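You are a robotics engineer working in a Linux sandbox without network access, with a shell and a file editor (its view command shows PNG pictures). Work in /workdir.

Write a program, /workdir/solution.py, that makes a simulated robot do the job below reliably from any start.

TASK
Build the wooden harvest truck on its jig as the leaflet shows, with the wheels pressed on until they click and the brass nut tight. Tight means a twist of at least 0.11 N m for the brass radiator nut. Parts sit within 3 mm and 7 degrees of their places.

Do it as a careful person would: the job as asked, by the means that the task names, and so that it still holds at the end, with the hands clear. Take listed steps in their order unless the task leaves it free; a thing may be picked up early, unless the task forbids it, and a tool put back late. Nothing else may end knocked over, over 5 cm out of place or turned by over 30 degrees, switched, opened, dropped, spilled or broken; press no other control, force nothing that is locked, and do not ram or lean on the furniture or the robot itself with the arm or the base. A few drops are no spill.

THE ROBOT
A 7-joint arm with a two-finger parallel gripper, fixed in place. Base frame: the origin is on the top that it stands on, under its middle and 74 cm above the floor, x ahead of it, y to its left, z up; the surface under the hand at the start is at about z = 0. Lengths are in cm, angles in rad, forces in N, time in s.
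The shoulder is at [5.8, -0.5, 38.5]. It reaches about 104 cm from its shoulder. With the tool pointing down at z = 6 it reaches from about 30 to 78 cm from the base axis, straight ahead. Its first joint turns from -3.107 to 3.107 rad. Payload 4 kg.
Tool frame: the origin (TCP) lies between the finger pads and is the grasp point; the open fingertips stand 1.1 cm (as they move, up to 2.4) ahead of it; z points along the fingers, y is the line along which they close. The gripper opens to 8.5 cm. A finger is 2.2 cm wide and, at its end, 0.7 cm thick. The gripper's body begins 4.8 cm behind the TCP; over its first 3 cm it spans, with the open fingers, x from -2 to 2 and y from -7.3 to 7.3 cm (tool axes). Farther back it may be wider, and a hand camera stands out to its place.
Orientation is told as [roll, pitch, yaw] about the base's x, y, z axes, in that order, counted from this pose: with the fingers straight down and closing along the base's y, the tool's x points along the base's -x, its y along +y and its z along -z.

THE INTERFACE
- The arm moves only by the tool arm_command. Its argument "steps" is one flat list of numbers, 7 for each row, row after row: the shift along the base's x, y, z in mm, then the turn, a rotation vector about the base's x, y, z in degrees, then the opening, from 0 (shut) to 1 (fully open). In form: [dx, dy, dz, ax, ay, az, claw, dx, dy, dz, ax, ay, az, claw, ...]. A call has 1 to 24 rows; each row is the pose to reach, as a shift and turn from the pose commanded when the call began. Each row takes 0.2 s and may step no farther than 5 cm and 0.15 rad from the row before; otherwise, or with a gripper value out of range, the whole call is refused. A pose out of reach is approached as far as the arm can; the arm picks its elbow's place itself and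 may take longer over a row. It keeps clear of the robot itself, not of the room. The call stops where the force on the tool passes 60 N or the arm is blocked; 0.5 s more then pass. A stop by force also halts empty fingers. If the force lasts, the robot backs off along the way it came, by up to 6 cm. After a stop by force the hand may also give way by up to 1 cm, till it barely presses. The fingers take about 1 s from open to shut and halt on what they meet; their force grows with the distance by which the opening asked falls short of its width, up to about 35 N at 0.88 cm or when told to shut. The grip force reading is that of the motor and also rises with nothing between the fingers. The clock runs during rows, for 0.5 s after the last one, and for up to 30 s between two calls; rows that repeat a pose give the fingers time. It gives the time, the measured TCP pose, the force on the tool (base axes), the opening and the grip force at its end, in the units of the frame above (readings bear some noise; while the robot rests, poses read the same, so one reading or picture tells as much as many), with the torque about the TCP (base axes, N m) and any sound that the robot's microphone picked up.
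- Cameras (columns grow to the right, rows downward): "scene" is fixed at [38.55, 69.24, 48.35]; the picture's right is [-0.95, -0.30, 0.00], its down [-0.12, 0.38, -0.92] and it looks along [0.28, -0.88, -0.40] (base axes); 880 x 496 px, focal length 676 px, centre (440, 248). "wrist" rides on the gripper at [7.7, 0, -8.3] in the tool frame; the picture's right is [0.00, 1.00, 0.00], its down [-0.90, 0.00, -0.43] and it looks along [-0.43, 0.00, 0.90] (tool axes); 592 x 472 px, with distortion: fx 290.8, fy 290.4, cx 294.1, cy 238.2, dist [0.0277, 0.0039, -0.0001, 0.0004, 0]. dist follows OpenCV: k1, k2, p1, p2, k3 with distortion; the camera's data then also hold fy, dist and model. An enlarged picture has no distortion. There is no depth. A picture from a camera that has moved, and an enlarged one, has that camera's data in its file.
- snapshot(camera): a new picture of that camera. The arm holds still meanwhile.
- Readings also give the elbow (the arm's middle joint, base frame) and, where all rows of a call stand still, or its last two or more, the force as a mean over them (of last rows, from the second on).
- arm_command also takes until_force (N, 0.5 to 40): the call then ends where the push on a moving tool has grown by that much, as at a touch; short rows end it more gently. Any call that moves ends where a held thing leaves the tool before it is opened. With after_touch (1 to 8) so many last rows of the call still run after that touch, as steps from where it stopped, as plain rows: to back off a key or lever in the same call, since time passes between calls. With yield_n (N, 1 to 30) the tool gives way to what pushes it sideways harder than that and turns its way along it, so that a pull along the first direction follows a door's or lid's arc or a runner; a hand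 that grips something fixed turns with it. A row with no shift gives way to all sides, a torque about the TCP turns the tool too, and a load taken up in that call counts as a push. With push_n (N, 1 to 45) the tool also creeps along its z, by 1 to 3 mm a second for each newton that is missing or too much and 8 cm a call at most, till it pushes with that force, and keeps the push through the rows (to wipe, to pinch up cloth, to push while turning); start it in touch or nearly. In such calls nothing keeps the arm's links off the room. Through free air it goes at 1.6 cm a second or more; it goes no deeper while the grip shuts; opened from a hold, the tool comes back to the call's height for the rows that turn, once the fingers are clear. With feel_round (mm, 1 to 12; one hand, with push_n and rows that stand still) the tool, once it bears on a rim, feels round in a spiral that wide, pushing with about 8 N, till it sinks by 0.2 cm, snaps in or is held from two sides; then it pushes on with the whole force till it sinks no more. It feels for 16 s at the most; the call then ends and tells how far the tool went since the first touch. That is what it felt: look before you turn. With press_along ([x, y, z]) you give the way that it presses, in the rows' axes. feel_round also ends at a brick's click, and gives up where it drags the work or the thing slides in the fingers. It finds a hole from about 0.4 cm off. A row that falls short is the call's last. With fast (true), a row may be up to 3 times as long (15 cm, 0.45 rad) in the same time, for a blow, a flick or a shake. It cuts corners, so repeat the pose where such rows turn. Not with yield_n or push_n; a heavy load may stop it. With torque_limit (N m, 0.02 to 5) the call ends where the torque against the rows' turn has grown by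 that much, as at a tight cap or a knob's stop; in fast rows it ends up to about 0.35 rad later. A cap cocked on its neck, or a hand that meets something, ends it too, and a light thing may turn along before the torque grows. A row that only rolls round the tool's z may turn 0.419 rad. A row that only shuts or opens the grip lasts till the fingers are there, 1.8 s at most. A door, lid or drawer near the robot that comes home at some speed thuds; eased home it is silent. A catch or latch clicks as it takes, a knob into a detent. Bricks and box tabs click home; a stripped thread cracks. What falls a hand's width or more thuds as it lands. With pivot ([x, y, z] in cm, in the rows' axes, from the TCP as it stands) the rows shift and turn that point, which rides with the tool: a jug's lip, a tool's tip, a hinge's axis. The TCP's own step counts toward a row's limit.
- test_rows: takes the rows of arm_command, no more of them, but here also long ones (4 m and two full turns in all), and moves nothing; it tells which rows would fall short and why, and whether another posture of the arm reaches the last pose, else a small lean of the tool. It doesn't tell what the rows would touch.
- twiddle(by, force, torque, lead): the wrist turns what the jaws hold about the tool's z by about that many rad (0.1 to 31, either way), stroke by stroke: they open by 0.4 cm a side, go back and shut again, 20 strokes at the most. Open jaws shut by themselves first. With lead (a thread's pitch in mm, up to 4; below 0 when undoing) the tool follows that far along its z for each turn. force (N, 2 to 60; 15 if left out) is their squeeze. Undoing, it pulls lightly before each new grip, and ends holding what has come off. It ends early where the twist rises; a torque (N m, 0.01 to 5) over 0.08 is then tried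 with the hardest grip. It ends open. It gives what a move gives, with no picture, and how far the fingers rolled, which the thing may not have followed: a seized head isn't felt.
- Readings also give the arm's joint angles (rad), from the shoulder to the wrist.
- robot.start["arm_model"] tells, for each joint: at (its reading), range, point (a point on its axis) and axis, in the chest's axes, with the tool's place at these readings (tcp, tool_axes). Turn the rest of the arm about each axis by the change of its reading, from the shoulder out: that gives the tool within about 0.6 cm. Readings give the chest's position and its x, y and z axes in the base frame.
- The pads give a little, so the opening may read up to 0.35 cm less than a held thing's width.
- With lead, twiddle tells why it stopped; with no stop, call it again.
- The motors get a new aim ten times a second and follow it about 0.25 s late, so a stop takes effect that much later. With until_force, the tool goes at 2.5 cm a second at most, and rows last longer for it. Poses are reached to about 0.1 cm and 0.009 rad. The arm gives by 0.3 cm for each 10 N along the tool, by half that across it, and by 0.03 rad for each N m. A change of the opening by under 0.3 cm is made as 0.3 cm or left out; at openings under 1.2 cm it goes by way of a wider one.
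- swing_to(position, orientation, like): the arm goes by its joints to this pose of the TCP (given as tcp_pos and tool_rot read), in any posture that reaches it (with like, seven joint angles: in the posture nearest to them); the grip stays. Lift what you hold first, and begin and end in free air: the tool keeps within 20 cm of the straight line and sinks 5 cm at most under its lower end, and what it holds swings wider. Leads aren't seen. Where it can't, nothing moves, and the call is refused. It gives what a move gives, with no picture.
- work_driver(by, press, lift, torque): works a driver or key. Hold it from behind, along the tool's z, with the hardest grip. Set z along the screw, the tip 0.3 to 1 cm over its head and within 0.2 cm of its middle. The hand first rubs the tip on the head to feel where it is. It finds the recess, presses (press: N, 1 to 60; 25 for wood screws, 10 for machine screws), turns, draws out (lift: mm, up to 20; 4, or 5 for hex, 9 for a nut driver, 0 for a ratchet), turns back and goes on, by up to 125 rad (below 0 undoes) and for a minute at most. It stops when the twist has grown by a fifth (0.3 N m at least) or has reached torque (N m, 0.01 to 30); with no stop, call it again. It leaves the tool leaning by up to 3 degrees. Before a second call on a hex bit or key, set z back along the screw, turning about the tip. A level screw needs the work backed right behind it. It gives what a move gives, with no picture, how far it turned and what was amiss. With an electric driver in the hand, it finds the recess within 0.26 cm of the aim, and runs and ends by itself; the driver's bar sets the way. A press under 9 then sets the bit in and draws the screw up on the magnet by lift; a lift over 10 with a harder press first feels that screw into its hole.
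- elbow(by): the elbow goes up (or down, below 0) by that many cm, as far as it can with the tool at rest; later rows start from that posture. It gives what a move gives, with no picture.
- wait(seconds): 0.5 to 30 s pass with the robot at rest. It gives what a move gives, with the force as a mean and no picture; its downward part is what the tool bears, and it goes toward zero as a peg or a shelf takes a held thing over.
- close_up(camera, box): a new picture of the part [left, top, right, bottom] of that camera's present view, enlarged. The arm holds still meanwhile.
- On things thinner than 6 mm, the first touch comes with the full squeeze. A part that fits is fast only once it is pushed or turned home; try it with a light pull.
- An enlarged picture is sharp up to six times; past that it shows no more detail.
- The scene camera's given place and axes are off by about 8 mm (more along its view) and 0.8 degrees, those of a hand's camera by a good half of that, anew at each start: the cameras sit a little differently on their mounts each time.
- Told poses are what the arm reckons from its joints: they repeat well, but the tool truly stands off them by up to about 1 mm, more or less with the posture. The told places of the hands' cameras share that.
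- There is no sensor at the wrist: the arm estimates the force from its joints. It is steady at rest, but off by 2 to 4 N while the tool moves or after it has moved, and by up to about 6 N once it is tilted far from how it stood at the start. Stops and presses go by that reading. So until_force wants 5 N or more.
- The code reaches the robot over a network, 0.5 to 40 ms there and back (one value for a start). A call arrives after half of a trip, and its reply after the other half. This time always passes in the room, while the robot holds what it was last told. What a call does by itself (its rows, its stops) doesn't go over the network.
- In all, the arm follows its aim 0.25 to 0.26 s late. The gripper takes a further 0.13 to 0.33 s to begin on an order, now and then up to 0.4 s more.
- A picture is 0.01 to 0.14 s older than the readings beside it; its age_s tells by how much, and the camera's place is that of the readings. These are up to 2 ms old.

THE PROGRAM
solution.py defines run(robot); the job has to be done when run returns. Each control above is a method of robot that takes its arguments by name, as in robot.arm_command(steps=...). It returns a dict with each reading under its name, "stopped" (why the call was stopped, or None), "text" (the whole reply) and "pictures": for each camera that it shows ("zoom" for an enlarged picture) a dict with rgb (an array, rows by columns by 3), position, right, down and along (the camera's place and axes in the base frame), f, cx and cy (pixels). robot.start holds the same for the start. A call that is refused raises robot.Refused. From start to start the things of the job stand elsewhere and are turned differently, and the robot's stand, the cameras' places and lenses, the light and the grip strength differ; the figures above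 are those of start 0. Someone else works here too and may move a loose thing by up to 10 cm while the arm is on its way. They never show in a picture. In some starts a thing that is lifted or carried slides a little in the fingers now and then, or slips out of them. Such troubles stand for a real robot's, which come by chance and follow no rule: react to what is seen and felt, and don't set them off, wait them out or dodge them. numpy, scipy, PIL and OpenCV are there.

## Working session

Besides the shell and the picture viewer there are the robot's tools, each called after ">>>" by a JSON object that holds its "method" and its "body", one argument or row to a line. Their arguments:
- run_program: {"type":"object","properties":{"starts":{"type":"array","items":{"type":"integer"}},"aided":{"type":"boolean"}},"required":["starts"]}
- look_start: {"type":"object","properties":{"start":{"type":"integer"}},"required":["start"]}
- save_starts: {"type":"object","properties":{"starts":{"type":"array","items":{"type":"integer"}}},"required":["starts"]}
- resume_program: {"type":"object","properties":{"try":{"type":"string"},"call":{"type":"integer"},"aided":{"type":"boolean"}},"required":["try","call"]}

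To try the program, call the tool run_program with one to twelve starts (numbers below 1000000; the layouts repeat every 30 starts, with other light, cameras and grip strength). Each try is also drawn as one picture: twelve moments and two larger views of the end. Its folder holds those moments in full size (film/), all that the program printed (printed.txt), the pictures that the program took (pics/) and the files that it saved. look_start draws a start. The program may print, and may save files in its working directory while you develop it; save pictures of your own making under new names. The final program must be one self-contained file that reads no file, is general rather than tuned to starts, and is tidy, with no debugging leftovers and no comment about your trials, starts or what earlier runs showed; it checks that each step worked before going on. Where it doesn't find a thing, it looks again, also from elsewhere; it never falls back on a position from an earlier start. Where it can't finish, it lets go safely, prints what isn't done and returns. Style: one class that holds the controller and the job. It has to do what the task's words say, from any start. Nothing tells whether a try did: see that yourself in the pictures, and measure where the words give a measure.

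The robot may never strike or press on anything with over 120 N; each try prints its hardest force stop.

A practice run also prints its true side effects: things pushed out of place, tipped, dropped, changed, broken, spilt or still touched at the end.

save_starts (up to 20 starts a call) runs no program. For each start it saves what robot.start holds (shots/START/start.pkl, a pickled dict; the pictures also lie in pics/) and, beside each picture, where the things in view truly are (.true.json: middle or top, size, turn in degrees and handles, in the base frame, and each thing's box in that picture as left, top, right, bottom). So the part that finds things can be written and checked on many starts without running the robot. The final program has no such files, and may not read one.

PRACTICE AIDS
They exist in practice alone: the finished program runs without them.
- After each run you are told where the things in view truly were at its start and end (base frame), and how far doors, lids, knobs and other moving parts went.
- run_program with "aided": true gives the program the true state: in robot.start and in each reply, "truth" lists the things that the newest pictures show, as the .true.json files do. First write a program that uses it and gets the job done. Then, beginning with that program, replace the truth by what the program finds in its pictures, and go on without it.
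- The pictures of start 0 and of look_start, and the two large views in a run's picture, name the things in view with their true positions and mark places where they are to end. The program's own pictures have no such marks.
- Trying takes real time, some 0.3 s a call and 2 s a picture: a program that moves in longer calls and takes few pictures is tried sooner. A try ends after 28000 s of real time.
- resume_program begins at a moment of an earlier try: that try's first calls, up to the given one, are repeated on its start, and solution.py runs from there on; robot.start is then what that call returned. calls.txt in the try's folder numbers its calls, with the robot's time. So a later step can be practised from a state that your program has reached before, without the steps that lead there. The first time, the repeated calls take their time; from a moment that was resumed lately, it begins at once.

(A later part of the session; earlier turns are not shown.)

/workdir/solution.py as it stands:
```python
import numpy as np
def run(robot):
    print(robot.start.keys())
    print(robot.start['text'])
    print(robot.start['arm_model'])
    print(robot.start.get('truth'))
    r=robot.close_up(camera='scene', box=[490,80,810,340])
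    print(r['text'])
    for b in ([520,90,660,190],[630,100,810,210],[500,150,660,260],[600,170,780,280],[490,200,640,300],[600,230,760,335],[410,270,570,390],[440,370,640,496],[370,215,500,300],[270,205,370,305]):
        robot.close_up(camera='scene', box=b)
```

View /tmp/ov0.png

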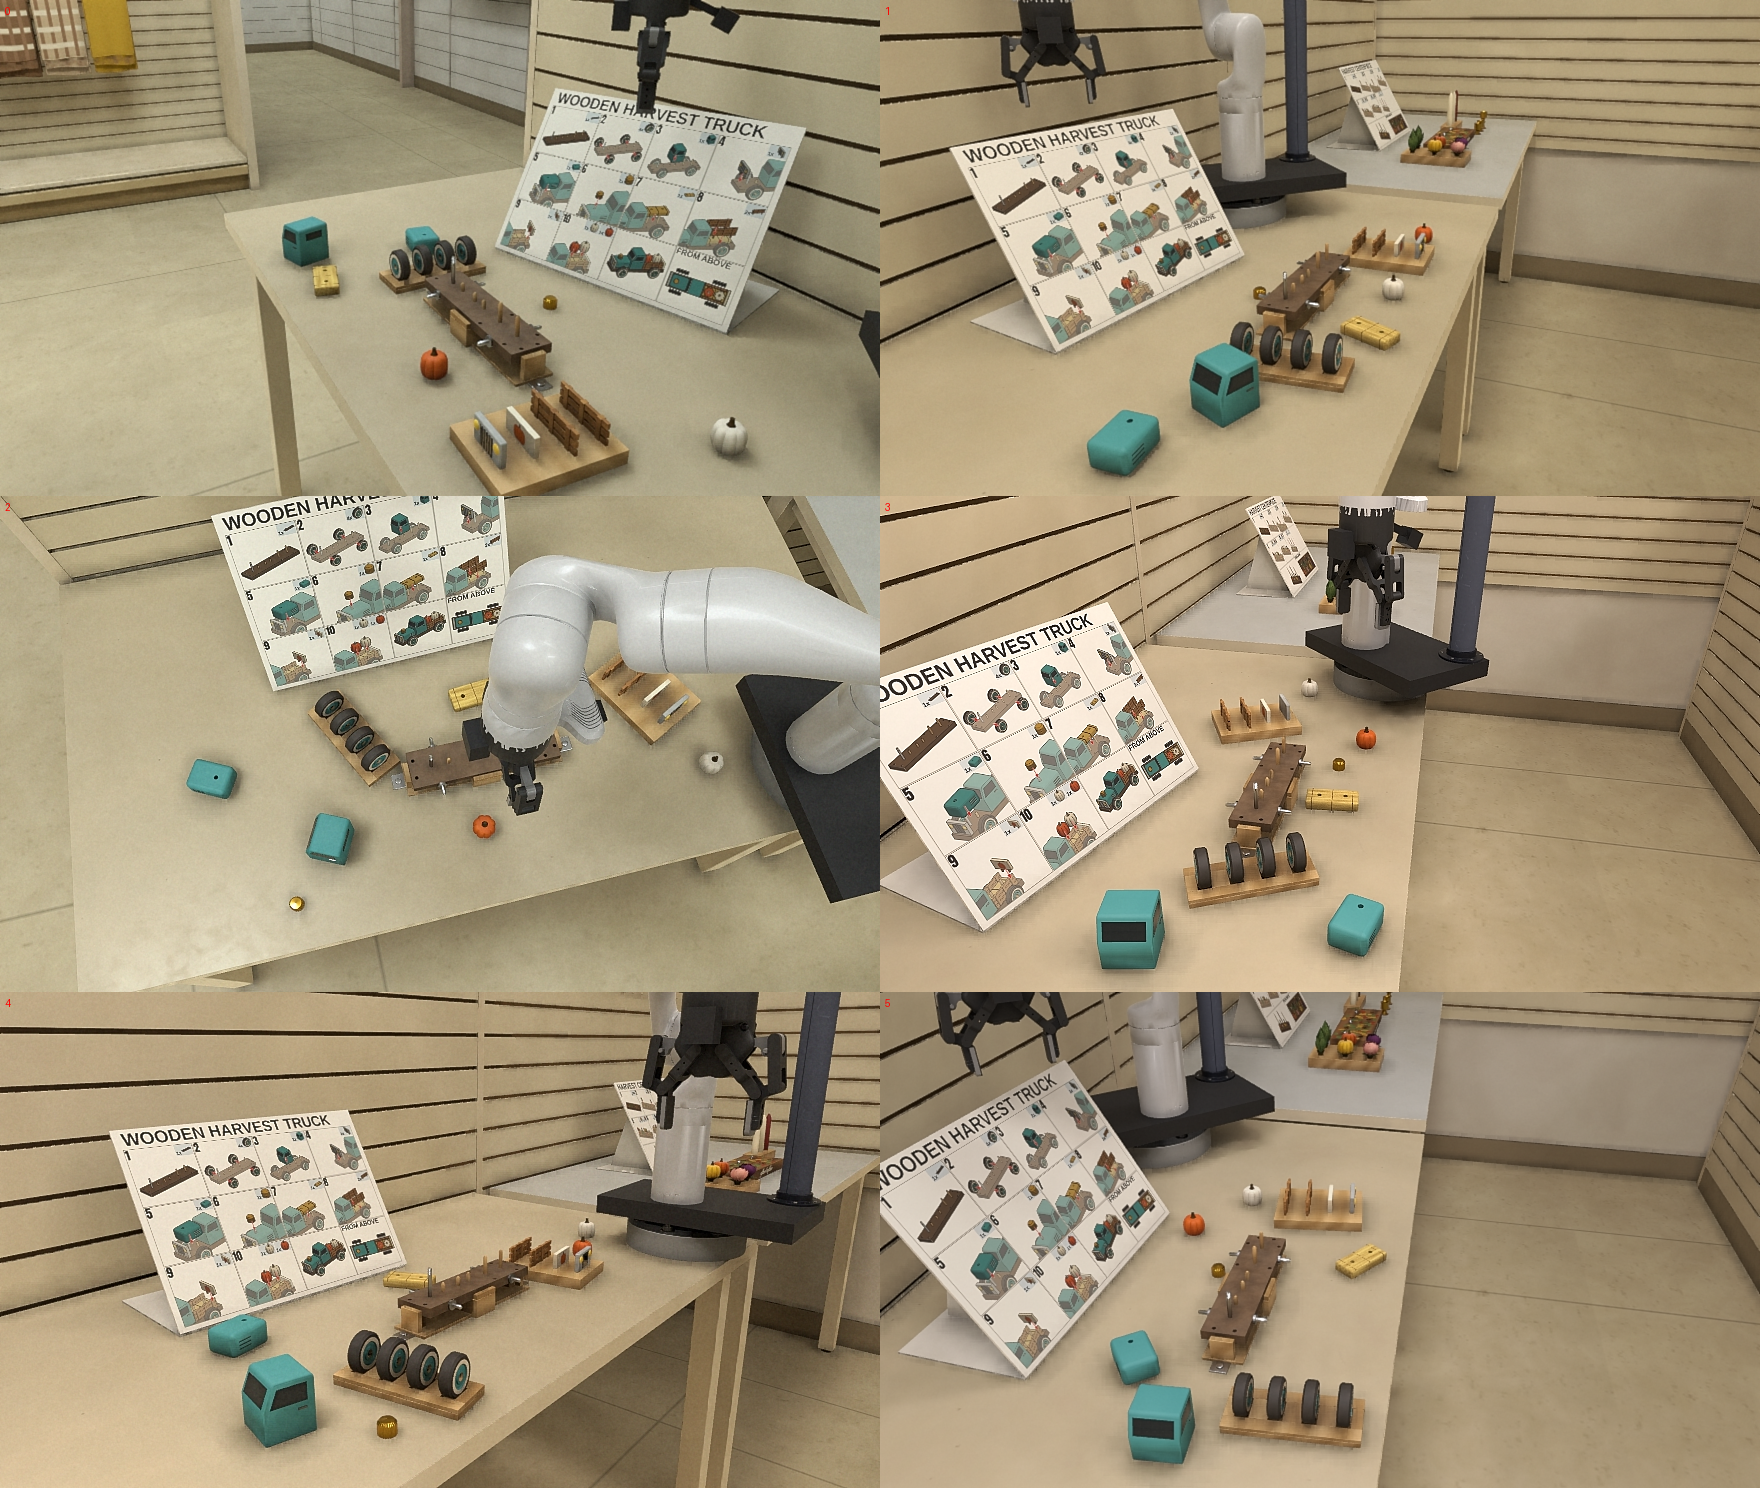

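View /tmp/ov1.png

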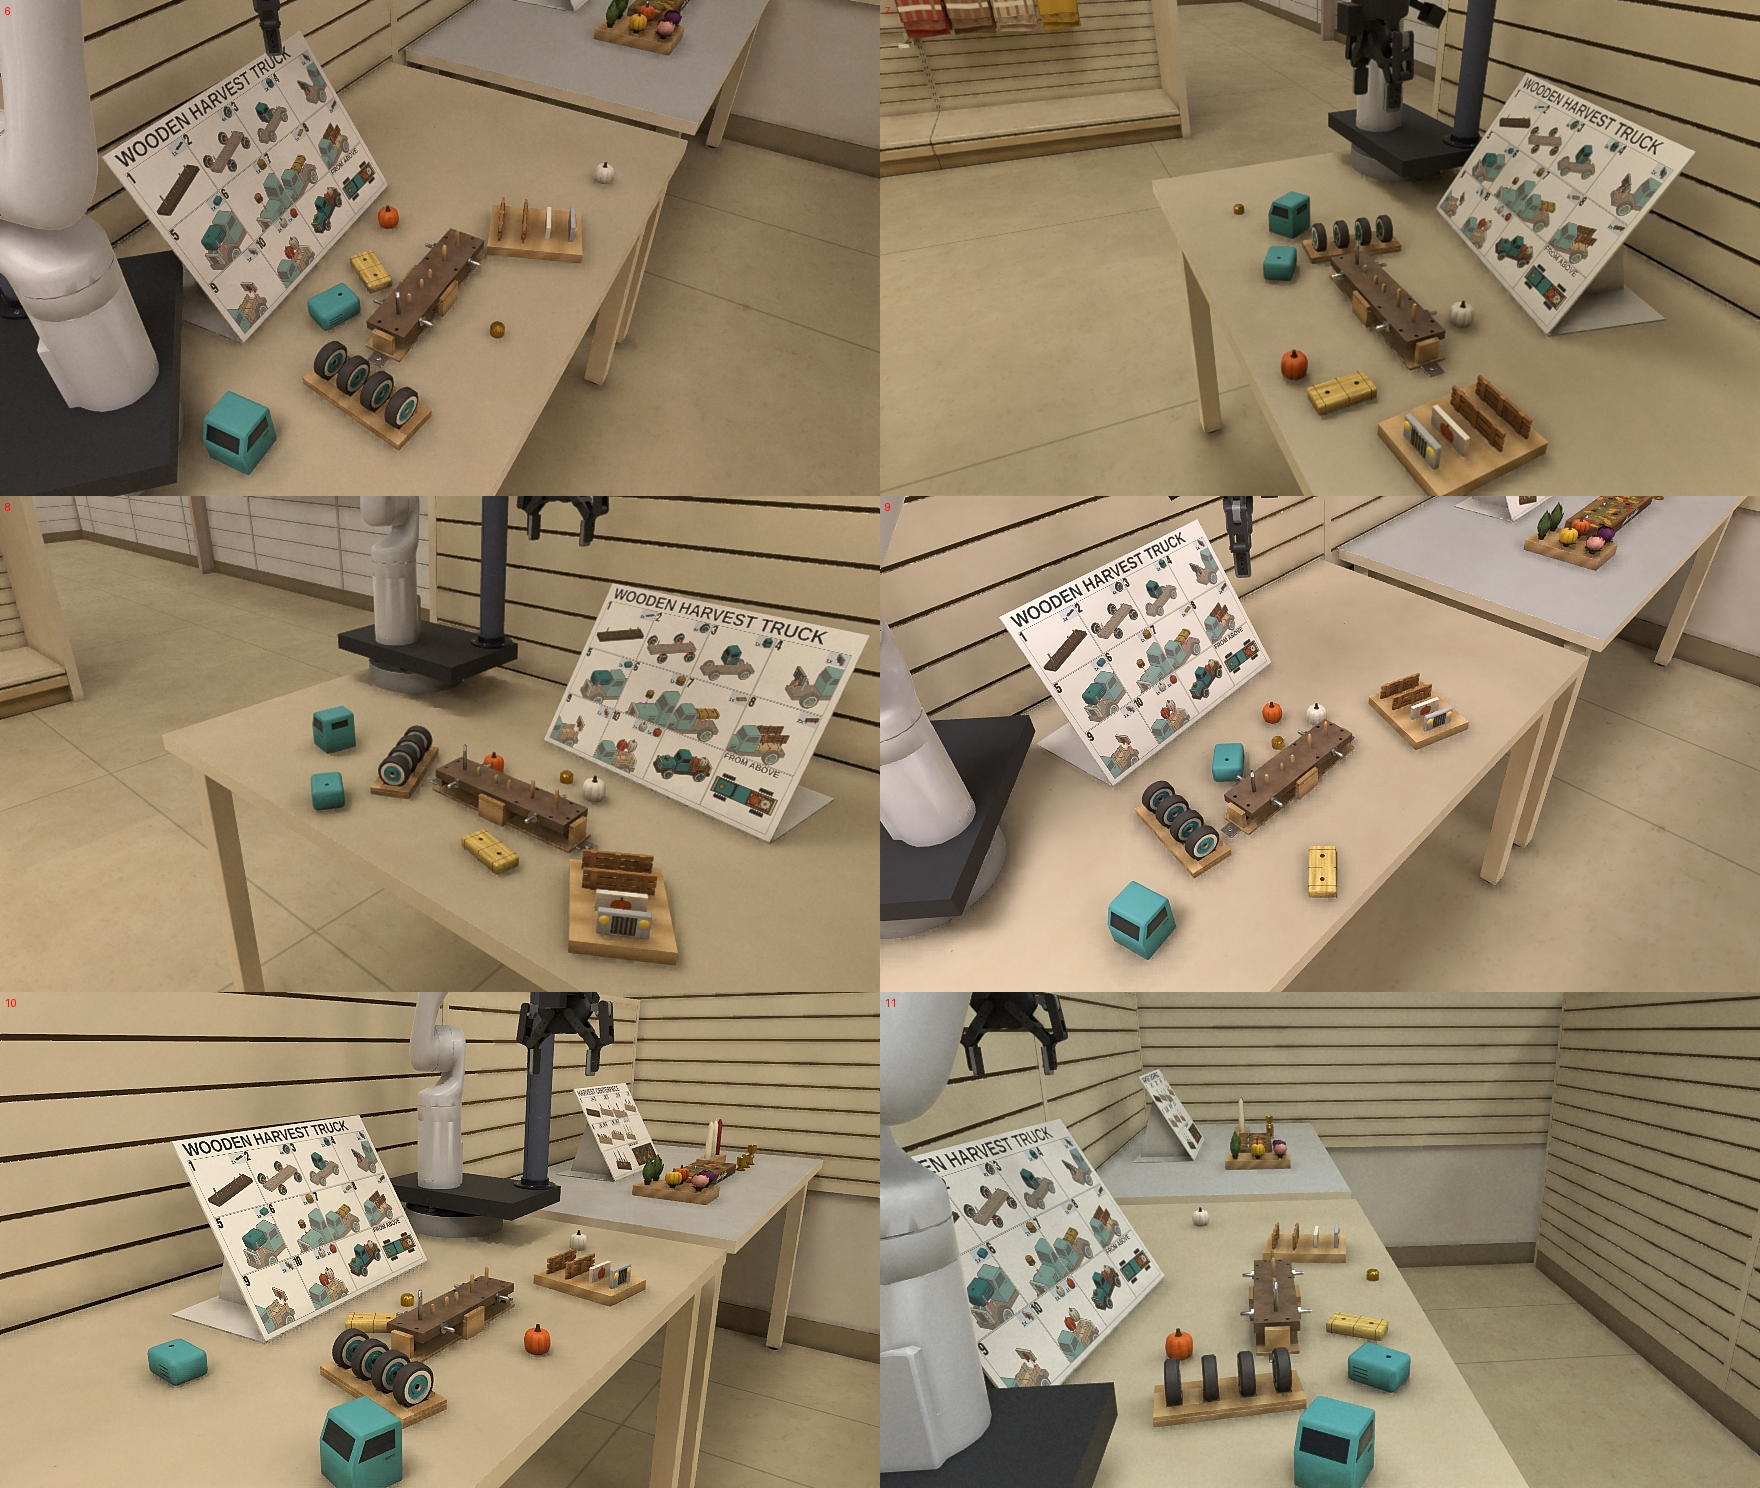

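View /tmp/ov2.png

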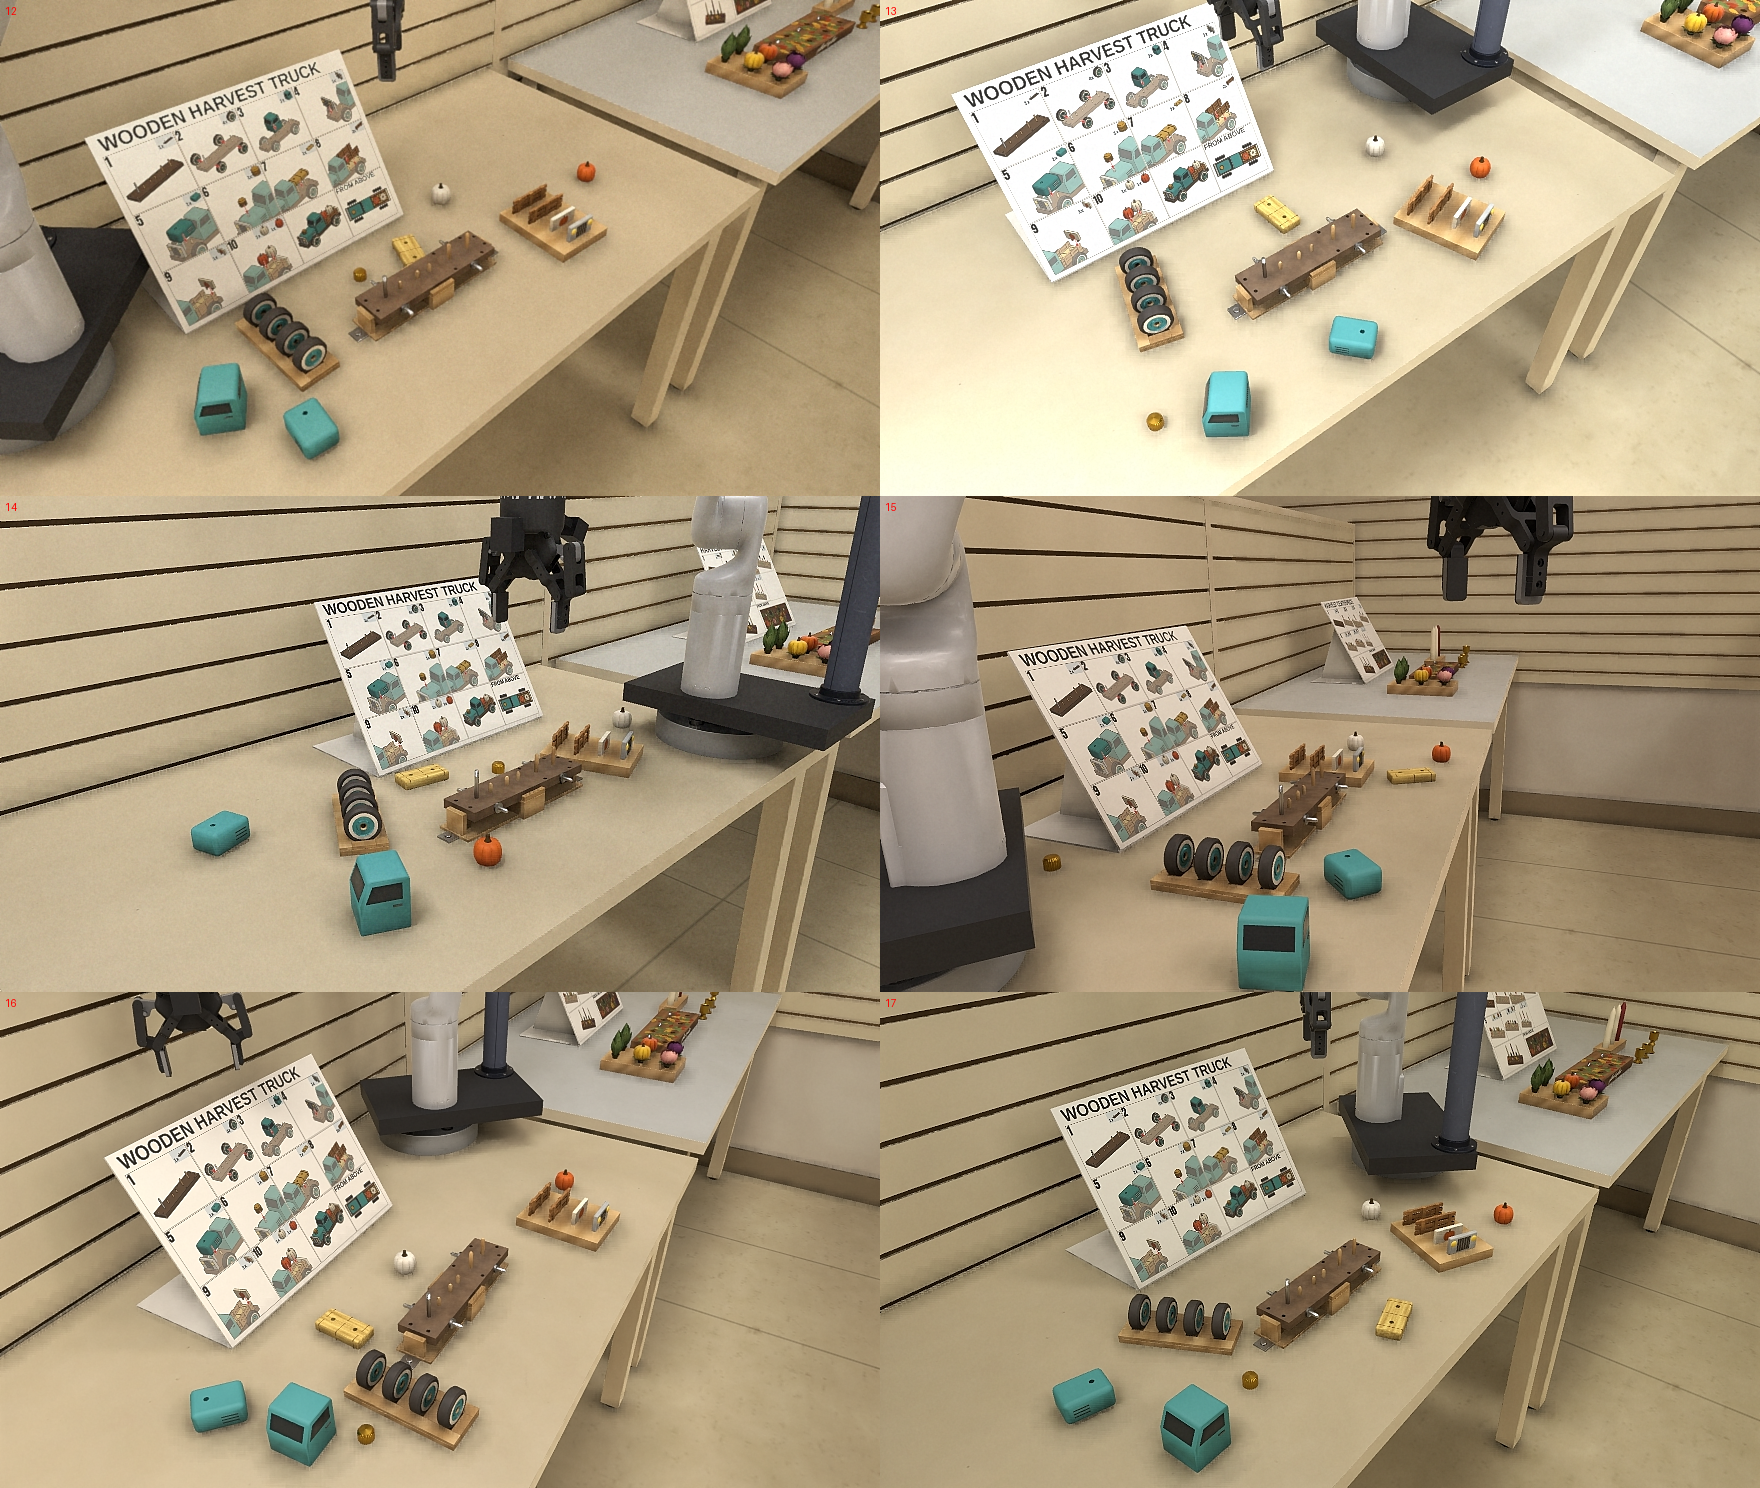

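```bash
mkdir -p /workdir/dev; cd /workdir; cat > dev/base.py <<'EOF'
import numpy as np, pickle, time, os
from scipy.spatial.transform import Rotation as Rot
R0=np.diag([-1.,1,-1])
def Rz(a): return Rot.from_euler('z',a).as_matrix()
def pose_of(r): return np.array(r['tcp_pos'],float), Rot.from_euler('xyz',r['tool_rot']).as_matrix()@R0
def tool(yaw,tilt=0,side=0):
    return Rz(np.radians(yaw))@Rot.from_euler('y',-np.radians(tilt)).as_matrix()@Rot.from_euler('x',np.radians(side)).as_matrix()@R0
class B:
    def __init__(s,robot):
        s.r=robot; s.last=robot.start; s.claw=min(1,robot.start['opening']/8.5); s.log=[]
    def rec(s,r,tag=''):
        if 'tcp_pos' in r: s.last=r
        return r
    def pose(s): return pose_of(s.last)
    def go(s,p,R=None,claw=None,step=3.0,hold=1,**kw):
        if claw is not None: s.claw=claw
        while True:
            p0,Ra=s.pose()
            if R is None: R=Ra
            d=np.array(p,float)-p0; w=Rot.from_matrix(R@Ra.T).as_rotvec()
            n=int(max(1,np.ceil(np.linalg.norm(d)/step),np.ceil(np.linalg.norm(w)/0.14)))
            m=min(n,24-hold)
            rows=[[*(d*10*k/n),*np.degrees(w*k/n),s.claw] for k in range(1,m+1)]
            if m==n: rows+= [rows[-1]]*hold
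            t=time.time()
            r=s.rec(s.r.arm_command(steps=[float(x) for row in rows for x in row],**kw))
            s.dt=time.time()-t
            if m==n or r['stopped']: return r
    def shot(s,tag,cam='wrist',box=None):
        r=s.r.snapshot(camera=cam) if box is None else s.r.close_up(camera=cam,box=[int(b) for b in box])
        pic=list(r['pictures'].values())[0]
        s.log.append(dict(tag=tag,pic=pic,read={k:v for k,v in s.last.items() if k!='pictures'},truth=r.get('truth')))
        return r
    def save(s,name='log.pkl'): pickle.dump(s.log,open(name,'wb'))
EOF
cat dev/base.py > solution.py; cat >> solution.py <<'EOF'
def run(robot):
    print(os.getcwd(), os.listdir('.'), os.path.exists('/workdir/dev/base.py'), [a for a in dir(robot) if not a.startswith('_')])
    b=B(robot)
    r=b.go([50,-10,35],tool(0)); print(r.keys(), r['pictures'].keys(), b.dt); print(r['text'])
    t=time.time(); r=b.shot('a'); print(time.time()-t, r.keys(), r['text'], {k:v for k,v in r['pictures']['wrist'].items() if k!='rgb'})
    t=time.time(); r=b.shot('b',box=[200,200,400,360]); print(time.time()-t, r.keys(), r['text'], {k:(v if k!='rgb' else v.shape) for k,v in r['pictures']['zoom'].items()})
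    t=time.time(); r=b.shot('b',box=[0,0,592,472]); print(time.time()-t, r.keys(), r['text'], {k:(v if k!='rgb' else v.shape) for k,v in r['pictures']['zoom'].items()})
    t=time.time(); r=b.shot('b',box=[20,20,120,100]); print(time.time()-t, r.keys(), r['text'], {k:(v if k!='rgb' else v.shape) for k,v in r['pictures']['zoom'].items()})
    t=time.time(); r=b.shot('b',box=[200,100,300,400]); print(time.time()-t, r.keys(), r['text'], {k:(v if k!='rgb' else v.shape) for k,v in r['pictures']['zoom'].items()})
    t=time.time(); r=robot.test_rows(steps=[400,-100,-300,0,0,0,1]); print(time.time()-t, r)
    t=time.time(); r=robot.test_rows(steps=[100,-100,-100,0,0,0,1]); print(time.time()-t, r)
    t=time.time(); r=robot.test_rows(steps=[-320,50,-330,0,0,0,1]); print(time.time()-t, r)
    t=time.time(); r=robot.wait(seconds=0.5); print(time.time()-t, r)
    t=time.time(); r=b.rec(robot.swing_to(position=[55,0,30],orientation=[0,0,1.57])); print(time.time()-t, r)
    t=time.time(); r=b.rec(robot.elbow(by=10)); print(time.time()-t, r)
    b.shot('c','scene')
    b.shot('c','scene',[380,0,700,180])
    b.save()
EOF
```

```text
(no output)
```

>>> {"method": "run_program", "body": {
  "starts": [0]
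}}

```text
start 0: the program ran to its end; ended at 8 s after 14 calls; force stops 0; side effects: none; picture: runs/003_start0/film.png
truly, at the start (base frame, cm): teal truck hood middle [74.6, -35.8, 1.7], turned -54.0 degrees; teal truck cab middle [92.5, -26.4, 3.3], turned 152.0 degrees; slatted truck side middle [44.6, 9.5, 2.7], turned 132.0 degrees; slatted truck side middle [41.8, 7.0, 2.7], turned 132.0 degrees; cream truck tailgate middle [47.4, 12.1, 2.6], turned -138.0 degrees; silver truck grille middle [50.2, 14.6, 2.9], turned -138.0 degrees; little hay bale middle [84.6, -18.0, 0.8], turned -61.0 degrees; orange wooden pumpkin middle [60.6, 0.7, 2.0], turned 62.0 degrees; white wooden pumpkin middle [26.8, 4.3, 2.0], turned 65.0 degrees; wooden truck wheel middle [73.5, -21.8, 3.3], turned 136.0 degrees; wooden truck wheel middle [70.8, -24.7, 3.3], turned 136.0 degrees; wooden truck wheel middle [68.0, -27.6, 3.3], turned 136.0 degrees; wooden truck wheel middle [65.2, -30.5, 3.3], turned 136.0 degrees; brass radiator nut middle [49.6, -21.4, 0.9], turned -34.0 degrees; truck leaflet middle [39.4, -38.8, 13.3], turned 152.0 degrees; wooden truck chassis middle [57.3, -10.7, 5.6], turned 135.0 degrees
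truly, at the end (base frame, cm): teal truck hood middle [74.6, -35.8, 1.7], turned -54.0 degrees; teal truck cab middle [92.5, -26.4, 3.3], turned 152.0 degrees; slatted truck side middle [44.6, 9.5, 2.7], turned 132.0 degrees; slatted truck side middle [41.8, 7.0, 2.7], turned 132.0 degrees; cream truck tailgate middle [47.4, 12.1, 2.6], turned -138.0 degrees; silver truck grille middle [50.2, 14.6, 2.9], turned -138.0 degrees; little hay bale middle [84.6, -18.0, 0.8], turned -61.0 degrees; orange wooden pumpkin middle [60.6, 0.7, 2.0], turned 62.0 degrees; white wooden pumpkin middle [26.8, 4.3, 2.0], turned 65.0 degrees; wooden truck wheel middle [73.5, -21.8, 3.3], turned 136.0 degrees; wooden truck wheel middle [70.8, -24.7, 3.3], turned 136.0 degrees; wooden truck wheel middle [68.0, -27.6, 3.3], turned 136.0 degrees; wooden truck wheel middle [65.2, -30.5, 3.3], turned 136.0 degrees; brass radiator nut middle [49.6, -21.4, 0.9], turned -34.0 degrees; wooden truck chassis middle [57.3, -10.7, 5.6], turned 135.0 degrees; rail holder middle [46.0, 10.8, 0.9], turned 132.0 degrees
wrist_force: [1.8, 1.6, -0.5]\nmean force: [1.73, 1.59, -0.59]\ntorque: [-0.29, 0.25, 0.05]\nopening: 8.51\ngrip_force: 0.1\njoint angles: [-0.038, 0.387, 0.267, 1.567, -0.106, 1.199, -2.817]\nelbow: [22.0, -1.21, 77.4]\nchest position: [-0.0, 0.03, 38.49]\nchest axes: [[1.0, 0.0, 0.0], [0.0, 1.0, 0.0], [0.0, 0.0, 1.0]]', 'time': 3.4, 'tcp_pos': [50.01, -10.0, 34.97], 'tool_rot': [-0.002, 0.0, 0.0], 'wrist_force': [1.8, 1.6, -0.5], 'mean force': [1.73, 1.59, -0.59], 'torque': [-0.29, 0.25, 0.05], 'opening': 8.51, 'grip_force': 0.1, 'joint angles': [-0.038, 0.387, 0.267, 1.567, -0.106, 1.199, -2.817], 'elbow': [22.0, -1.21, 77.4], 'chest position': [-0.0, 0.03, 38.49], 'chest axes': [[1.0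, 0.0, 0.0], [0.0, 1.0, 0.0], [0.0, 0.0, 1.0]], 'pictures': {}}
1.9133472442626953 {'stopped': None, 'text': 'time: 7.1\ntcp_pos: [54.95, -0.0, 30.02]\ntool_rot: [0.004, 0.003, 1.572]\nwrist_force: [0.8, 0.5, -1.7]\ntorque: [-0.07, 0.2, 0.06]\nopening: 8.51\ngrip_force: 0.1\njoint angles: [-0.293, 0.572, -0.473, 1.499, 0.279, 1.141, -1.803]\nelbow: [27.4, -7.1, 74.0]\nchest position: [-0.0, 0.03, 38.49]\nchest axes: [[1.0, 0.0, 0.0], [0.0, 1.0, 0.0], [0.0, 0.0, 1.0]]', 'time': 7.1, 'tcp_pos': [54.95, -0.0, 30.02], 'tool_rot': [0.004, 0.003, 1.572], 'wrist_force': [0.8, 0.5, -1.7], 'torque': [-0.07, 0.2, 0.06], 'opening': 8.51, 'grip_force': 0.1, 'joint angles': [-0.293, 0.572, -0.473, 1.499, 0.279, 1.141, -1.803], 'elbow': [27.4, -7.1, 74.0], 'chest position': [-0.0, 0.03, 38.49], 'chest axes': [[1.0, 0.0, 0.0], [0.0, 1.0, 0.0], [0.0, 0.0, 1.0]], 'pictures': {}}
0.8668131828308105 {'stopped': None, 'text': 'time: 8.2\ntcp_pos: [54.98, 0.02, 30.02]\ntool_rot: [0.002, 0.003, 1.571]\nwrist_force: [1.3, 0.5, -1.1]\ntorque: [-0.17, 0.17, 0.09]\nopening: 8.51\ngrip_force: 0.1\njoint angles: [-0.187, 0.543, -0.297, 1.504, 0.173, 1.121, -1.716]\nelbow: [27.11, -4.6, 74.6]\nout of reach, approached as far as the arm can: row 1\nchest position: [-0.0, 0.03, 38.49]\nchest axes: [[1.0, 0.0, 0.0], [0.0, 1.0, 0.0], [0.0, 0.0, 1.0]]', 'time': 8.2, 'tcp_pos': [54.98, 0.02, 30.02], 'tool_rot': [0.002, 0.003, 1.571], 'wrist_force': [1.3, 0.5, -1.1], 'torque': [-0.17, 0.17, 0.09], 'opening': 8.51, 'grip_force': 0.1, 'joint angles': [-0.187, 0.543, -0.297, 1.504, 0.173, 1.121, -1.716], 'elbow': [27.11, -4.6, 74.6], 'out of reach, approached as far as the arm can': 'row 1', 'chest position': [-0.0, 0.03, 38.49], 'chest axes': [[1.0, 0.0, 0.0], [0.0, 1.0, 0.0], [0.0, 0.0, 1.0]], 'pictures': {}}
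```

```bash
cd /workdir; ls -R runs/003_start0 | head -50; cut -c1-900 runs/003_start0/printed.txt | grep -v -E '^(tool_rot|wrist_force|torque|opening|grip_force|elbow|chest)' | head -30; python3 -c "import cv2,scipy,numpy;print(cv2.__version__,scipy.__version__,numpy.__version__)"; pip list 2>/dev/null
```

```text
runs/003_start0:
calls.txt
film
film.png
log.pkl
pics
printed.txt
solution.py

runs/003_start0/film:
00_0s.png
01_0s.png
02_7s.png
03_7s.png
04_7s.png
05_7s.png
06_8s.png
07_8s.png
08_8s.png
09_8s.png
10_8s.png
11_8s.png

runs/003_start0/pics:
000_scene.json
000_scene.png
000_wrist.json
000_wrist.png
002_wrist.json
002_wrist.png
003_zoom.json
003_zoom.png
004_zoom.json
004_zoom.png
005_zoom.json
005_zoom.png
006_zoom.json
006_zoom.png
014_scene.json
014_scene.png
015_zoom.json
015_zoom.png
/workdir/runs/003_start0 ['.link', 'solution.py', 'printed.txt', 'pics'] True ['Refused', 'start']
dict_keys(['stopped', 'text', 'time', 'tcp_pos', 'tool_rot', 'wrist_force', 'torque', 'opening', 'grip_force', 'joint angles', 'elbow', "joints allow a turn about the tool's z of", 'chest position', 'chest axes', 'pictures']) dict_keys([]) 1.176161527633667
time: 2.2
tcp_pos: [50.02, -9.99, 34.99]
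joint angles: [-0.038, 0.387, 0.267, 1.567, -0.105, 1.201, -2.817]
joints allow a turn about the tool's z of: [0.349, -6.283]
0.7216572761535645 dict_keys(['stopped', 'text', 'taken', 'pictures']) taken {'position': array([42.44, -9.93, 43.22]), 'right': array([ 0.    ,  1.    , -0.0025]), 'down': array([0.9026, 0.0011, 0.4305]), 'along': array([ 0.4305, -0.0023, -0.9026]), 'f': 290.8, 'cx': 294.1, 'cy': 238.2, 'fy': 290.4, 'dist': array([ 0.0277,  0.0039, -0.0001,  0.0004,  0.    ]), 'model': 'radial', 'age_s': 0.025}
0.6131174564361572 dict_keys(['stopped', 'text', '2.97 times; it has an f, cx and cy of its own', 'pictures']) 2.97 times; it has an f, cx and cy of its own {'position': array([42.44, -9.93, 43.22]), 'right': array([-2.0e-04,  1.0e+00, -2.4e-03]), 'down': array([0.9026, 0.0011, 0.4305]), 'along': array([ 0.4305, -0.0021, -0.9026]), 'f': 864.0, 'cx': 278.7, 'cy': 114.4, 'age_s': 0.032, 'rgb': (476, 592, 3)}
0.5779039859771729 dict_keys(['stopped', 'text', '1.03 times; it has an f, cx and cy of its own', 'pictures']) 1.03 times; it has an f, cx and cy of its own {'position': array([42.43, -9.92, 43.22]), 'right': array([-3.0e-04,  1.0e+00, -2.3e-03]), 'down': array([0.9026, 0.0012, 0.4305]), 'along': array([ 0.4305, -0.002 , -0.9026]), 'f': 298.7, 'cx': 294.5, 'cy': 240.0, 'age_s': 0.028, 'rgb': (476, 592, 3)}
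0.4684028625488281 dict_keys(['stopped', 'text', '6.05 times; it has an f, cx and cy of its own', 'pictures']) 6.05 times; it has an f, cx and cy of its own {'position': array([42.43, -9.92, 43.21]), 'right': array([-3.0e-04,  1.0e+00, -2.2e-03]), 'down': array([0.9026, 0.0012, 0.4304]), 'along': array([ 0.4304, -0.0019, -0.9026]), 'f': 1758.8, 'cx': 1611.7, 'cy': 1286.5, 'age_s': 0.035, 'rgb': (476, 592, 3)}
0.5360186100006104 dict_keys(['stopped', 'text', '1.60 times; it has an f, cx and cy of its own', 'pictures']) 1.60 times; it has an f, cx and cy of its own {'position': array([42.43, -9.93, 43.21]), 'right': array([-3.0e-04,  1.0e+00, -2.1e-03]), 'down': array([0.9026, 0.0012, 0.4304]), 'along': array([ 0.4304, -0.0018, -0.9026]), 'f': 464.5, 'cx': 366.1, 'cy': 219.5, 'age_s': 0.042, 'rgb': (476, 592, 3)}
0.26496362686157227 {'stopped': None, 'text': 'would fall short: row 1 (row 1: joint 4 at its end (1 is at the shoulder); short by 16.0 cm and 0.0 rad; no clear posture reaches the last pose from here)', 'would fall short': 'row 1 (row 1: joint 4 at its end (1 is at the shoulder); short by 16.0 cm and 0.0 rad; no clear posture reaches the last pose from here)', 'pictures': {}}
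0.06759119033813477 {'stopped': None, 'text': 'every row is in reach', 'every row is in reach': '', 'pictures': {}}
0.20234060287475586 {'stopped': None, 'text': 'would fall short: row 1 (row 1: joint 4, 7 at its end (1 is at the shoulder); short by 15.2 cm and 0.0 rad; no clear posture reaches the last pose from here; it does with the tool turned by [-0.367, 0.367, 0.0] rad about the base axes)', 'would fall short': 'row 1 (row 1: joint 4, 7 at its end (1 is at the shoulder); short by 15.2 cm and 0.0 rad; no clear posture reaches the last pose from here; it does with the tool turned by [-0.367, 0.367, 0.0] rad about the base axes)', 'pictures': {}}
0.5300357341766357 {'stopped': None, 'text': 'time: 3.4\ntcp_pos: [50.01, -10.0, 34.97]\ntool_rot: [-0.002, 0.0, 0.0]\nwrist_force: [1.8, 1.6, -0.5]\nmean force: [1.73, 1.59, -0.59]\ntorque: [-0.29, 0.25, 0.05]\nopening: 8.51\ngrip_force: 0.1\njoint angles: [-0.038, 0.387, 0.267, 1.567, -0.106, 1.199, -2.817]\nelbow: [22.0, -1.21, 77.4]\nchest position: [-0.0, 0.03, 38.49]\nchest axes: [[1.0, 0.0, 0.0], [0.0, 1.0, 0.0], [0.0, 0.0, 1.0]]', 'time': 3.4, 'tcp_pos': [50.01, -10.0, 34.97], 'tool_rot': [-0.002, 0.0, 0.0], 'wrist_force': [1.8, 1.6, -0.5], 'mean force': [1.73, 1.59, -0.59], 'torque': [-0.29, 0.25, 0.05], 'opening': 8.51, 'grip_force': 0.1, 'joint angles': [-0.038, 0.387, 0.267, 1.567, -0.106, 1.199, -2.817], 'elbow': [22.0, -1.21, 77.4], 'chest position': [-0.0, 0.03, 38.49], 'chest axes': [[1.0, 0.0, 0.0], [0.0, 1.0, 0.0], [0.0, 0.0, 1.0]], 'pictures': {}}
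1.9133472442626953 {'stopped': None, 'text': 'time: 7.1\ntcp_pos: [54.95, -0.0, 30.02]\ntool_rot: [0.004, 0.003, 1.572]\nwrist_force: [0.8, 0.5, -1.7]\ntorque: [-0.07, 0.2, 0.06]\nopening: 8.51\ngrip_force: 0.1\njoint angles: [-0.293, 0.572, -0.473, 1.499, 0.279, 1.141, -1.803]\nelbow: [27.4, -7.1, 74.0]\nchest position: [-0.0, 0.03, 38.49]\nchest axes: [[1.0, 0.0, 0.0], [0.0, 1.0, 0.0], [0.0, 0.0, 1.0]]', 'time': 7.1, 'tcp_pos': [54.95, -0.0, 30.02], 'tool_rot': [0.004, 0.003, 1.572], 'wrist_force': [0.8, 0.5, -1.7], 'torque': [-0.07, 0.2, 0.06], 'opening': 8.51, 'grip_force': 0.1, 'joint angles': [-0.293, 0.572, -0.473, 1.499, 0.279, 1.141, -1.803], 'elbow': [27.4, -7.1, 74.0], 'chest position': [-0.0, 0.03, 38.49], 'chest axes': [[1.0, 0.0, 0.0], [0.0, 1.0, 0.0], [0.0, 0.0, 1.0]], 'pictures': {}}
0.8668131828308105 {'stopped': None, 'text': 'time: 8.2\ntcp_pos: [54.98, 0.02, 30.02]\ntool_rot: [0.002, 0.003, 1.571]\nwrist_force: [1.3, 0.5, -1.1]\ntorque: [-0.17, 0.17, 0.09]\nopening: 8.51\ngrip_force: 0.1\njoint angles: [-0.187, 0.543, -0.297, 1.504, 0.173, 1.121, -1.716]\nelbow: [27.11, -4.6, 74.6]\nout of reach, approached as far as the arm can: row 1\nchest position: [-0.0, 0.03, 38.49]\nchest axes: [[1.0, 0.0, 0.0], [0.0, 1.0, 0.0], [0.0, 0.0, 1.0]]', 'time': 8.2, 'tcp_pos': [54.98, 0.02, 30.02], 'tool_rot': [0.002, 0.003, 1.571], 'wrist_force': [1.3, 0.5, -1.1], 'torque': [-0.17, 0.17, 0.09], 'opening': 8.51, 'grip_force': 0.1, 'joint angles': [-0.187, 0.543, -0.297, 1.504, 0.173, 1.121, -1.716], 'elbow': [27.11, -4.6, 74.6], 'out of reach, approached as far as the arm can': 'row 1', 'chest position': [-0.0, 0.03, 38.49], 'chest axes': [[1.0, 0.0, 0.0], [0.0, 1.0, 0.0], [0.0,
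4.12.0 1.16.1 2.3.5
```

```bash
cd /workdir; cat >> dev/base.py <<'EOF'
    def view(s,target,yaw,dist,elev=64.5,z_safe=None):
        """camera looks at target from dist, view direction heading yaw (deg), elev below horizon"""
        R=tool(yaw,64.5-elev)
        along=R@np.array([-0.43,0,0.903])
        cam=np.array(target,float)-along*dist
        p=cam-R@np.array([7.7,0,-8.3])
        s.goy(p,yaw,64.5-elev)
        s.rec(s.r.wait(seconds=0.5))
    def goy(s,p,yaw,tilt=0):
        p0,Ra=s.pose()
        y0=np.degrees(np.arctan2(Ra[1,1],Ra[0,1]))-90
        az0=np.degrees(np.arctan2(p0[1],p0[0]-6)); az=np.degrees(np.arctan2(p[1],p[0]-6))
        a0=(y0-az0+5)%360-5+az0; a1=(yaw-az)%360+az
        n=int(abs(a1-a0)//120)+1
        for k in range(1,n+1):
            r=s.go(p0+(np.array(p)-p0)*k/n,tool(a0+(a1-a0)*k/n,tilt*k/n),step=4)
            if r['stopped'] or 'out of reach' in r['text']: print('!!',p,yaw,r['text'][-300:])
    def zoom(s,tag,target,size,cam='wrist'):
        if cam=='wrist':
            p,R=s.pose(); c=p+R@np.array([7.7,0,-8.3]); A=np.array([[0,1,0],[-0.903,0,-0.43],[-0.43,0,0.903]])@R.T; f,cx,cy=290.8,294,238; W,H=592,472
        else:
            P=s.r.start['pictures']['scene'] if 'scene' in s.r.start['pictures'] else s.scene
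            c=P['position']; A=np.array([P['right'],P['down'],P['along']]); f,cx,cy=P['f'],P['cx'],P['cy']; W,H=880,496
        v=A@(np.array(target)-c); u=np.array([cx,cy])+f*v[:2]/v[2]; w=min(W,max(W/6,f*size/v[2])); h=w*H/W
        u=np.clip(u,[w/2,h/2],[W-w/2,H-h/2])
        return s.shot(tag,cam,[u[0]-w/2,u[1]-h/2,u[0]+w/2,u[1]+h/2])
EOF
cat dev/base.py > solution.py; cat >> solution.py <<'EOF'
def run(robot):
    b=B(robot)
    C=np.array([57.3,-10.7,4.2]); u=np.array([np.cos(np.radians(135)),np.sin(np.radians(135)),0])
    b.go([50,-10,35],tool(10))
    for yaw,d,el in [(20,30,64.5),(45,22,64.5),(45,24,85),(90,30,64.5),(135,28,64.5),(135,26,85),(180,30,64.5),(225,22,64.5),(225,24,45),(270,30,64.5),(315,28,64.5)]:
        b.view(C,yaw,d,el)
        b.shot(f'ch{yaw}')
        for k in (-7.5,0,7.5): b.zoom(f'ch{yaw}_{k}',C+k*u,12)
    b.save()
    b.goy([52,0,25],90)
    b.zoom('hand',[52,0,38],60,'scene')
    b.goy([52,0,25],165)
    b.zoom('hand',[52,0,38],60,'scene')
    b.shot('sc','scene')
    C=np.array([46,10.8,3])
    for yaw,d,el in [(42,22,64.5),(132,22,64.5),(222,22,64.5),(222,24,45),(132,22,88),(312,22,64.5)]:
        b.view(C,yaw,d,el)
        b.zoom(f'rack{yaw}',C,22)
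        for c in ([41.8,7,3],[44.6,9.5,3],[47.4,12.1,3],[50.2,14.6,3]): b.zoom(f'rack{yaw}',c,11)
    b.save()
    b.goy([55,-5,25],270)
    C=np.array([69.4,-26.1,3.3])
    for yaw,d,el in [(226,22,64.5),(316,22,64.5),(46,22,64.5),(46,22,88)]:
        b.view(C,yaw,d,el)
        b.zoom(f'wh{yaw}',C,22)
        for c in ([73.5,-21.8,3.3],[65.2,-30.5,3.3]): b.zoom(f'wh{yaw}',c,8)
    b.save()
EOF
```

```text
(no output)
```

>>> {"method": "run_program", "body": {
  "starts": [0],
  "aided": true
}}

```text
start 0: the program ran to its end; ended at 96 s after 140 calls; force stops 0; side effects: none; picture: runs/004_start0/film.png
truly, at the start (base frame, cm): teal truck hood middle [74.6, -35.8, 1.7], turned -54.0 degrees; teal truck cab middle [92.5, -26.4, 3.3], turned 152.0 degrees; slatted truck side middle [44.6, 9.5, 2.7], turned 132.0 degrees; slatted truck side middle [41.8, 7.0, 2.7], turned 132.0 degrees; cream truck tailgate middle [47.4, 12.1, 2.6], turned -138.0 degrees; silver truck grille middle [50.2, 14.6, 2.9], turned -138.0 degrees; little hay bale middle [84.6, -18.0, 0.8], turned -61.0 degrees; orange wooden pumpkin middle [60.6, 0.7, 2.0], turned 62.0 degrees; white wooden pumpkin middle [26.8, 4.3, 2.0], turned 65.0 degrees; wooden truck wheel middle [73.5, -21.8, 3.3], turned 136.0 degrees; wooden truck wheel middle [70.8, -24.7, 3.3], turned 136.0 degrees; wooden truck wheel middle [68.0, -27.6, 3.3], turned 136.0 degrees; wooden truck wheel middle [65.2, -30.5, 3.3], turned 136.0 degrees; brass radiator nut middle [49.6, -21.4, 0.9], turned -34.0 degrees; truck leaflet middle [39.4, -38.8, 13.3], turned 152.0 degrees; wooden truck chassis middle [57.3, -10.7, 5.6], turned 135.0 degrees
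truly, at the end (base frame, cm): teal truck hood middle [74.6, -35.8, 1.7], turned -54.0 degrees; teal truck cab middle [92.5, -26.4, 3.3], turned 152.0 degrees; slatted truck side middle [44.6, 9.5, 2.7], turned 132.0 degrees; slatted truck side middle [41.8, 7.0, 2.7], turned 132.0 degrees; cream truck tailgate middle [47.4, 12.1, 2.6], turned -138.0 degrees; silver truck grille middle [50.2, 14.6, 2.9], turned -138.0 degrees; little hay bale middle [84.6, -18.0, 0.8], turned -61.0 degrees; orange wooden pumpkin middle [60.6, 0.7, 2.0], turned 62.0 degrees; white wooden pumpkin middle [26.8, 4.3, 2.0], turned 65.0 degrees; wooden truck wheel middle [73.5, -21.8, 3.3], turned 136.0 degrees; wooden truck wheel middle [70.8, -24.7, 3.3], turned 136.0 degrees; wooden truck wheel middle [68.0, -27.6, 3.3], turned 136.0 degrees; wooden truck wheel middle [65.2, -30.5, 3.3], turned 136.0 degrees; brass radiator nut middle [49.6, -21.4, 0.9], turned -34.0 degrees; wheel holder middle [69.5, -26.2, 0.7], turned 136.0 degrees; wooden truck chassis middle [57.3, -10.7, 5.6], turned 135.0 degrees
!! [ 71.4825205  -23.9434869   14.60851518] 46 ut of reach, approached as far as the arm can: row 3 (row 3: joint 4 at its end (1 is at the shoulder); short by 1.3 cm and 0.105 rad)
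joints allow a turn about the tool's z of: [0.873, -5.061]
chest position: [-0.0, 0.03, 38.49]
chest axes: [[1.0, 0.0001, 0.0], [-0.0001, 1.0, 0.0], [0.0, 0.0, 1.0]]
```

```bash
cd /workdir; cat > dev/mont.py <<'EOF'
import sys,pickle,numpy as np,cv2
from PIL import Image, ImageDraw
def mont(ims,cols,out,labels=None,scale=1.0):
    ims=[Image.fromarray(np.ascontiguousarray(i)) if isinstance(i,np.ndarray) else i for i in ims]
    if scale!=1: ims=[i.resize((int(i.width*scale),int(i.height*scale)),Image.LANCZOS) for i in ims]
    w=max(i.width for i in ims); h=max(i.height for i in ims); rows=(len(ims)+cols-1)//cols
    W=Image.new('RGB',(w*cols,h*rows))
    for k,i in enumerate(ims):
        if labels: ImageDraw.Draw(i).text((4,4),str(labels[k]),fill=(255,0,255))
        W.paste(i,((k%cols)*w,(k//cols)*h))
    W.save(out)
if __name__=='__main__':
    L=pickle.load(open(sys.argv[1],'rb'))
    if len(sys.argv)==2:
        print([(i,l['tag']) for i,l in enumerate(L)])
    else:
        idx=eval(sys.argv[2]); mont([L[i]['pic']['rgb'] for i in idx],int(sys.argv[3]),'/tmp/m.png',[f"{i} {L[i]['tag']}" for i in idx],float(sys.argv[4]) if len(sys.argv)>4 else 1)
EOF
python3 dev/mont.py runs/004_start0/log.pkl; python3 dev/mont.py runs/004_start0/log.pkl "[4,5,6,7,33,35]" 3
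```

```text
[(0, 'ch20'), (1, 'ch20_-7.5'), (2, 'ch20_0'), (3, 'ch20_7.5'), (4, 'ch45'), (5, 'ch45_-7.5'), (6, 'ch45_0'), (7, 'ch45_7.5'), (8, 'ch45'), (9, 'ch45_-7.5'), (10, 'ch45_0'), (11, 'ch45_7.5'), (12, 'ch90'), (13, 'ch90_-7.5'), (14, 'ch90_0'), (15, 'ch90_7.5'), (16, 'ch135'), (17, 'ch135_-7.5'), (18, 'ch135_0'), (19, 'ch135_7.5'), (20, 'ch135'), (21, 'ch135_-7.5'), (22, 'ch135_0'), (23, 'ch135_7.5'), (24, 'ch180'), (25, 'ch180_-7.5'), (26, 'ch180_0'), (27, 'ch180_7.5'), (28, 'ch225'), (29, 'ch225_-7.5'), (30, 'ch225_0'), (31, 'ch225_7.5'), (32, 'ch225'), (33, 'ch225_-7.5'), (34, 'ch225_0'), (35, 'ch225_7.5'), (36, 'ch270'), (37, 'ch270_-7.5'), (38, 'ch270_0'), (39, 'ch270_7.5'), (40, 'ch315'), (41, 'ch315_-7.5'), (42, 'ch315_0'), (43, 'ch315_7.5'), (44, 'hand'), (45, 'hand'), (46, 'sc'), (47, 'rack42'), (48, 'rack42'), (49, 'rack42'), (50, 'rack42'), (51, 'rack42'), (52, 'rack132'), (53, 'rack132'), (54, 'rack132'), (55, 'rack132'), (56, 'rack132'), (57, 'rack222'), (58, 'rack222'), (59, 'rack222'), (60, 'rack222'), (61, 'rack222'), (62, 'rack222'), (63, 'rack222'), (64, 'rack222'), (65, 'rack222'), (66, 'rack222'), (67, 'rack132'), (68, 'rack132'), (69, 'rack132'), (70, 'rack132'), (71, 'rack132'), (72, 'rack312'), (73, 'rack312'), (74, 'rack312'), (75, 'rack312'), (76, 'rack312'), (77, 'wh226'), (78, 'wh226'), (79, 'wh226'), (80, 'wh316'), (81, 'wh316'), (82, 'wh316'), (83, 'wh46'), (84, 'wh46'), (85, 'wh46'), (86, 'wh46'), (87, 'wh46'), (88, 'wh46')]
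```

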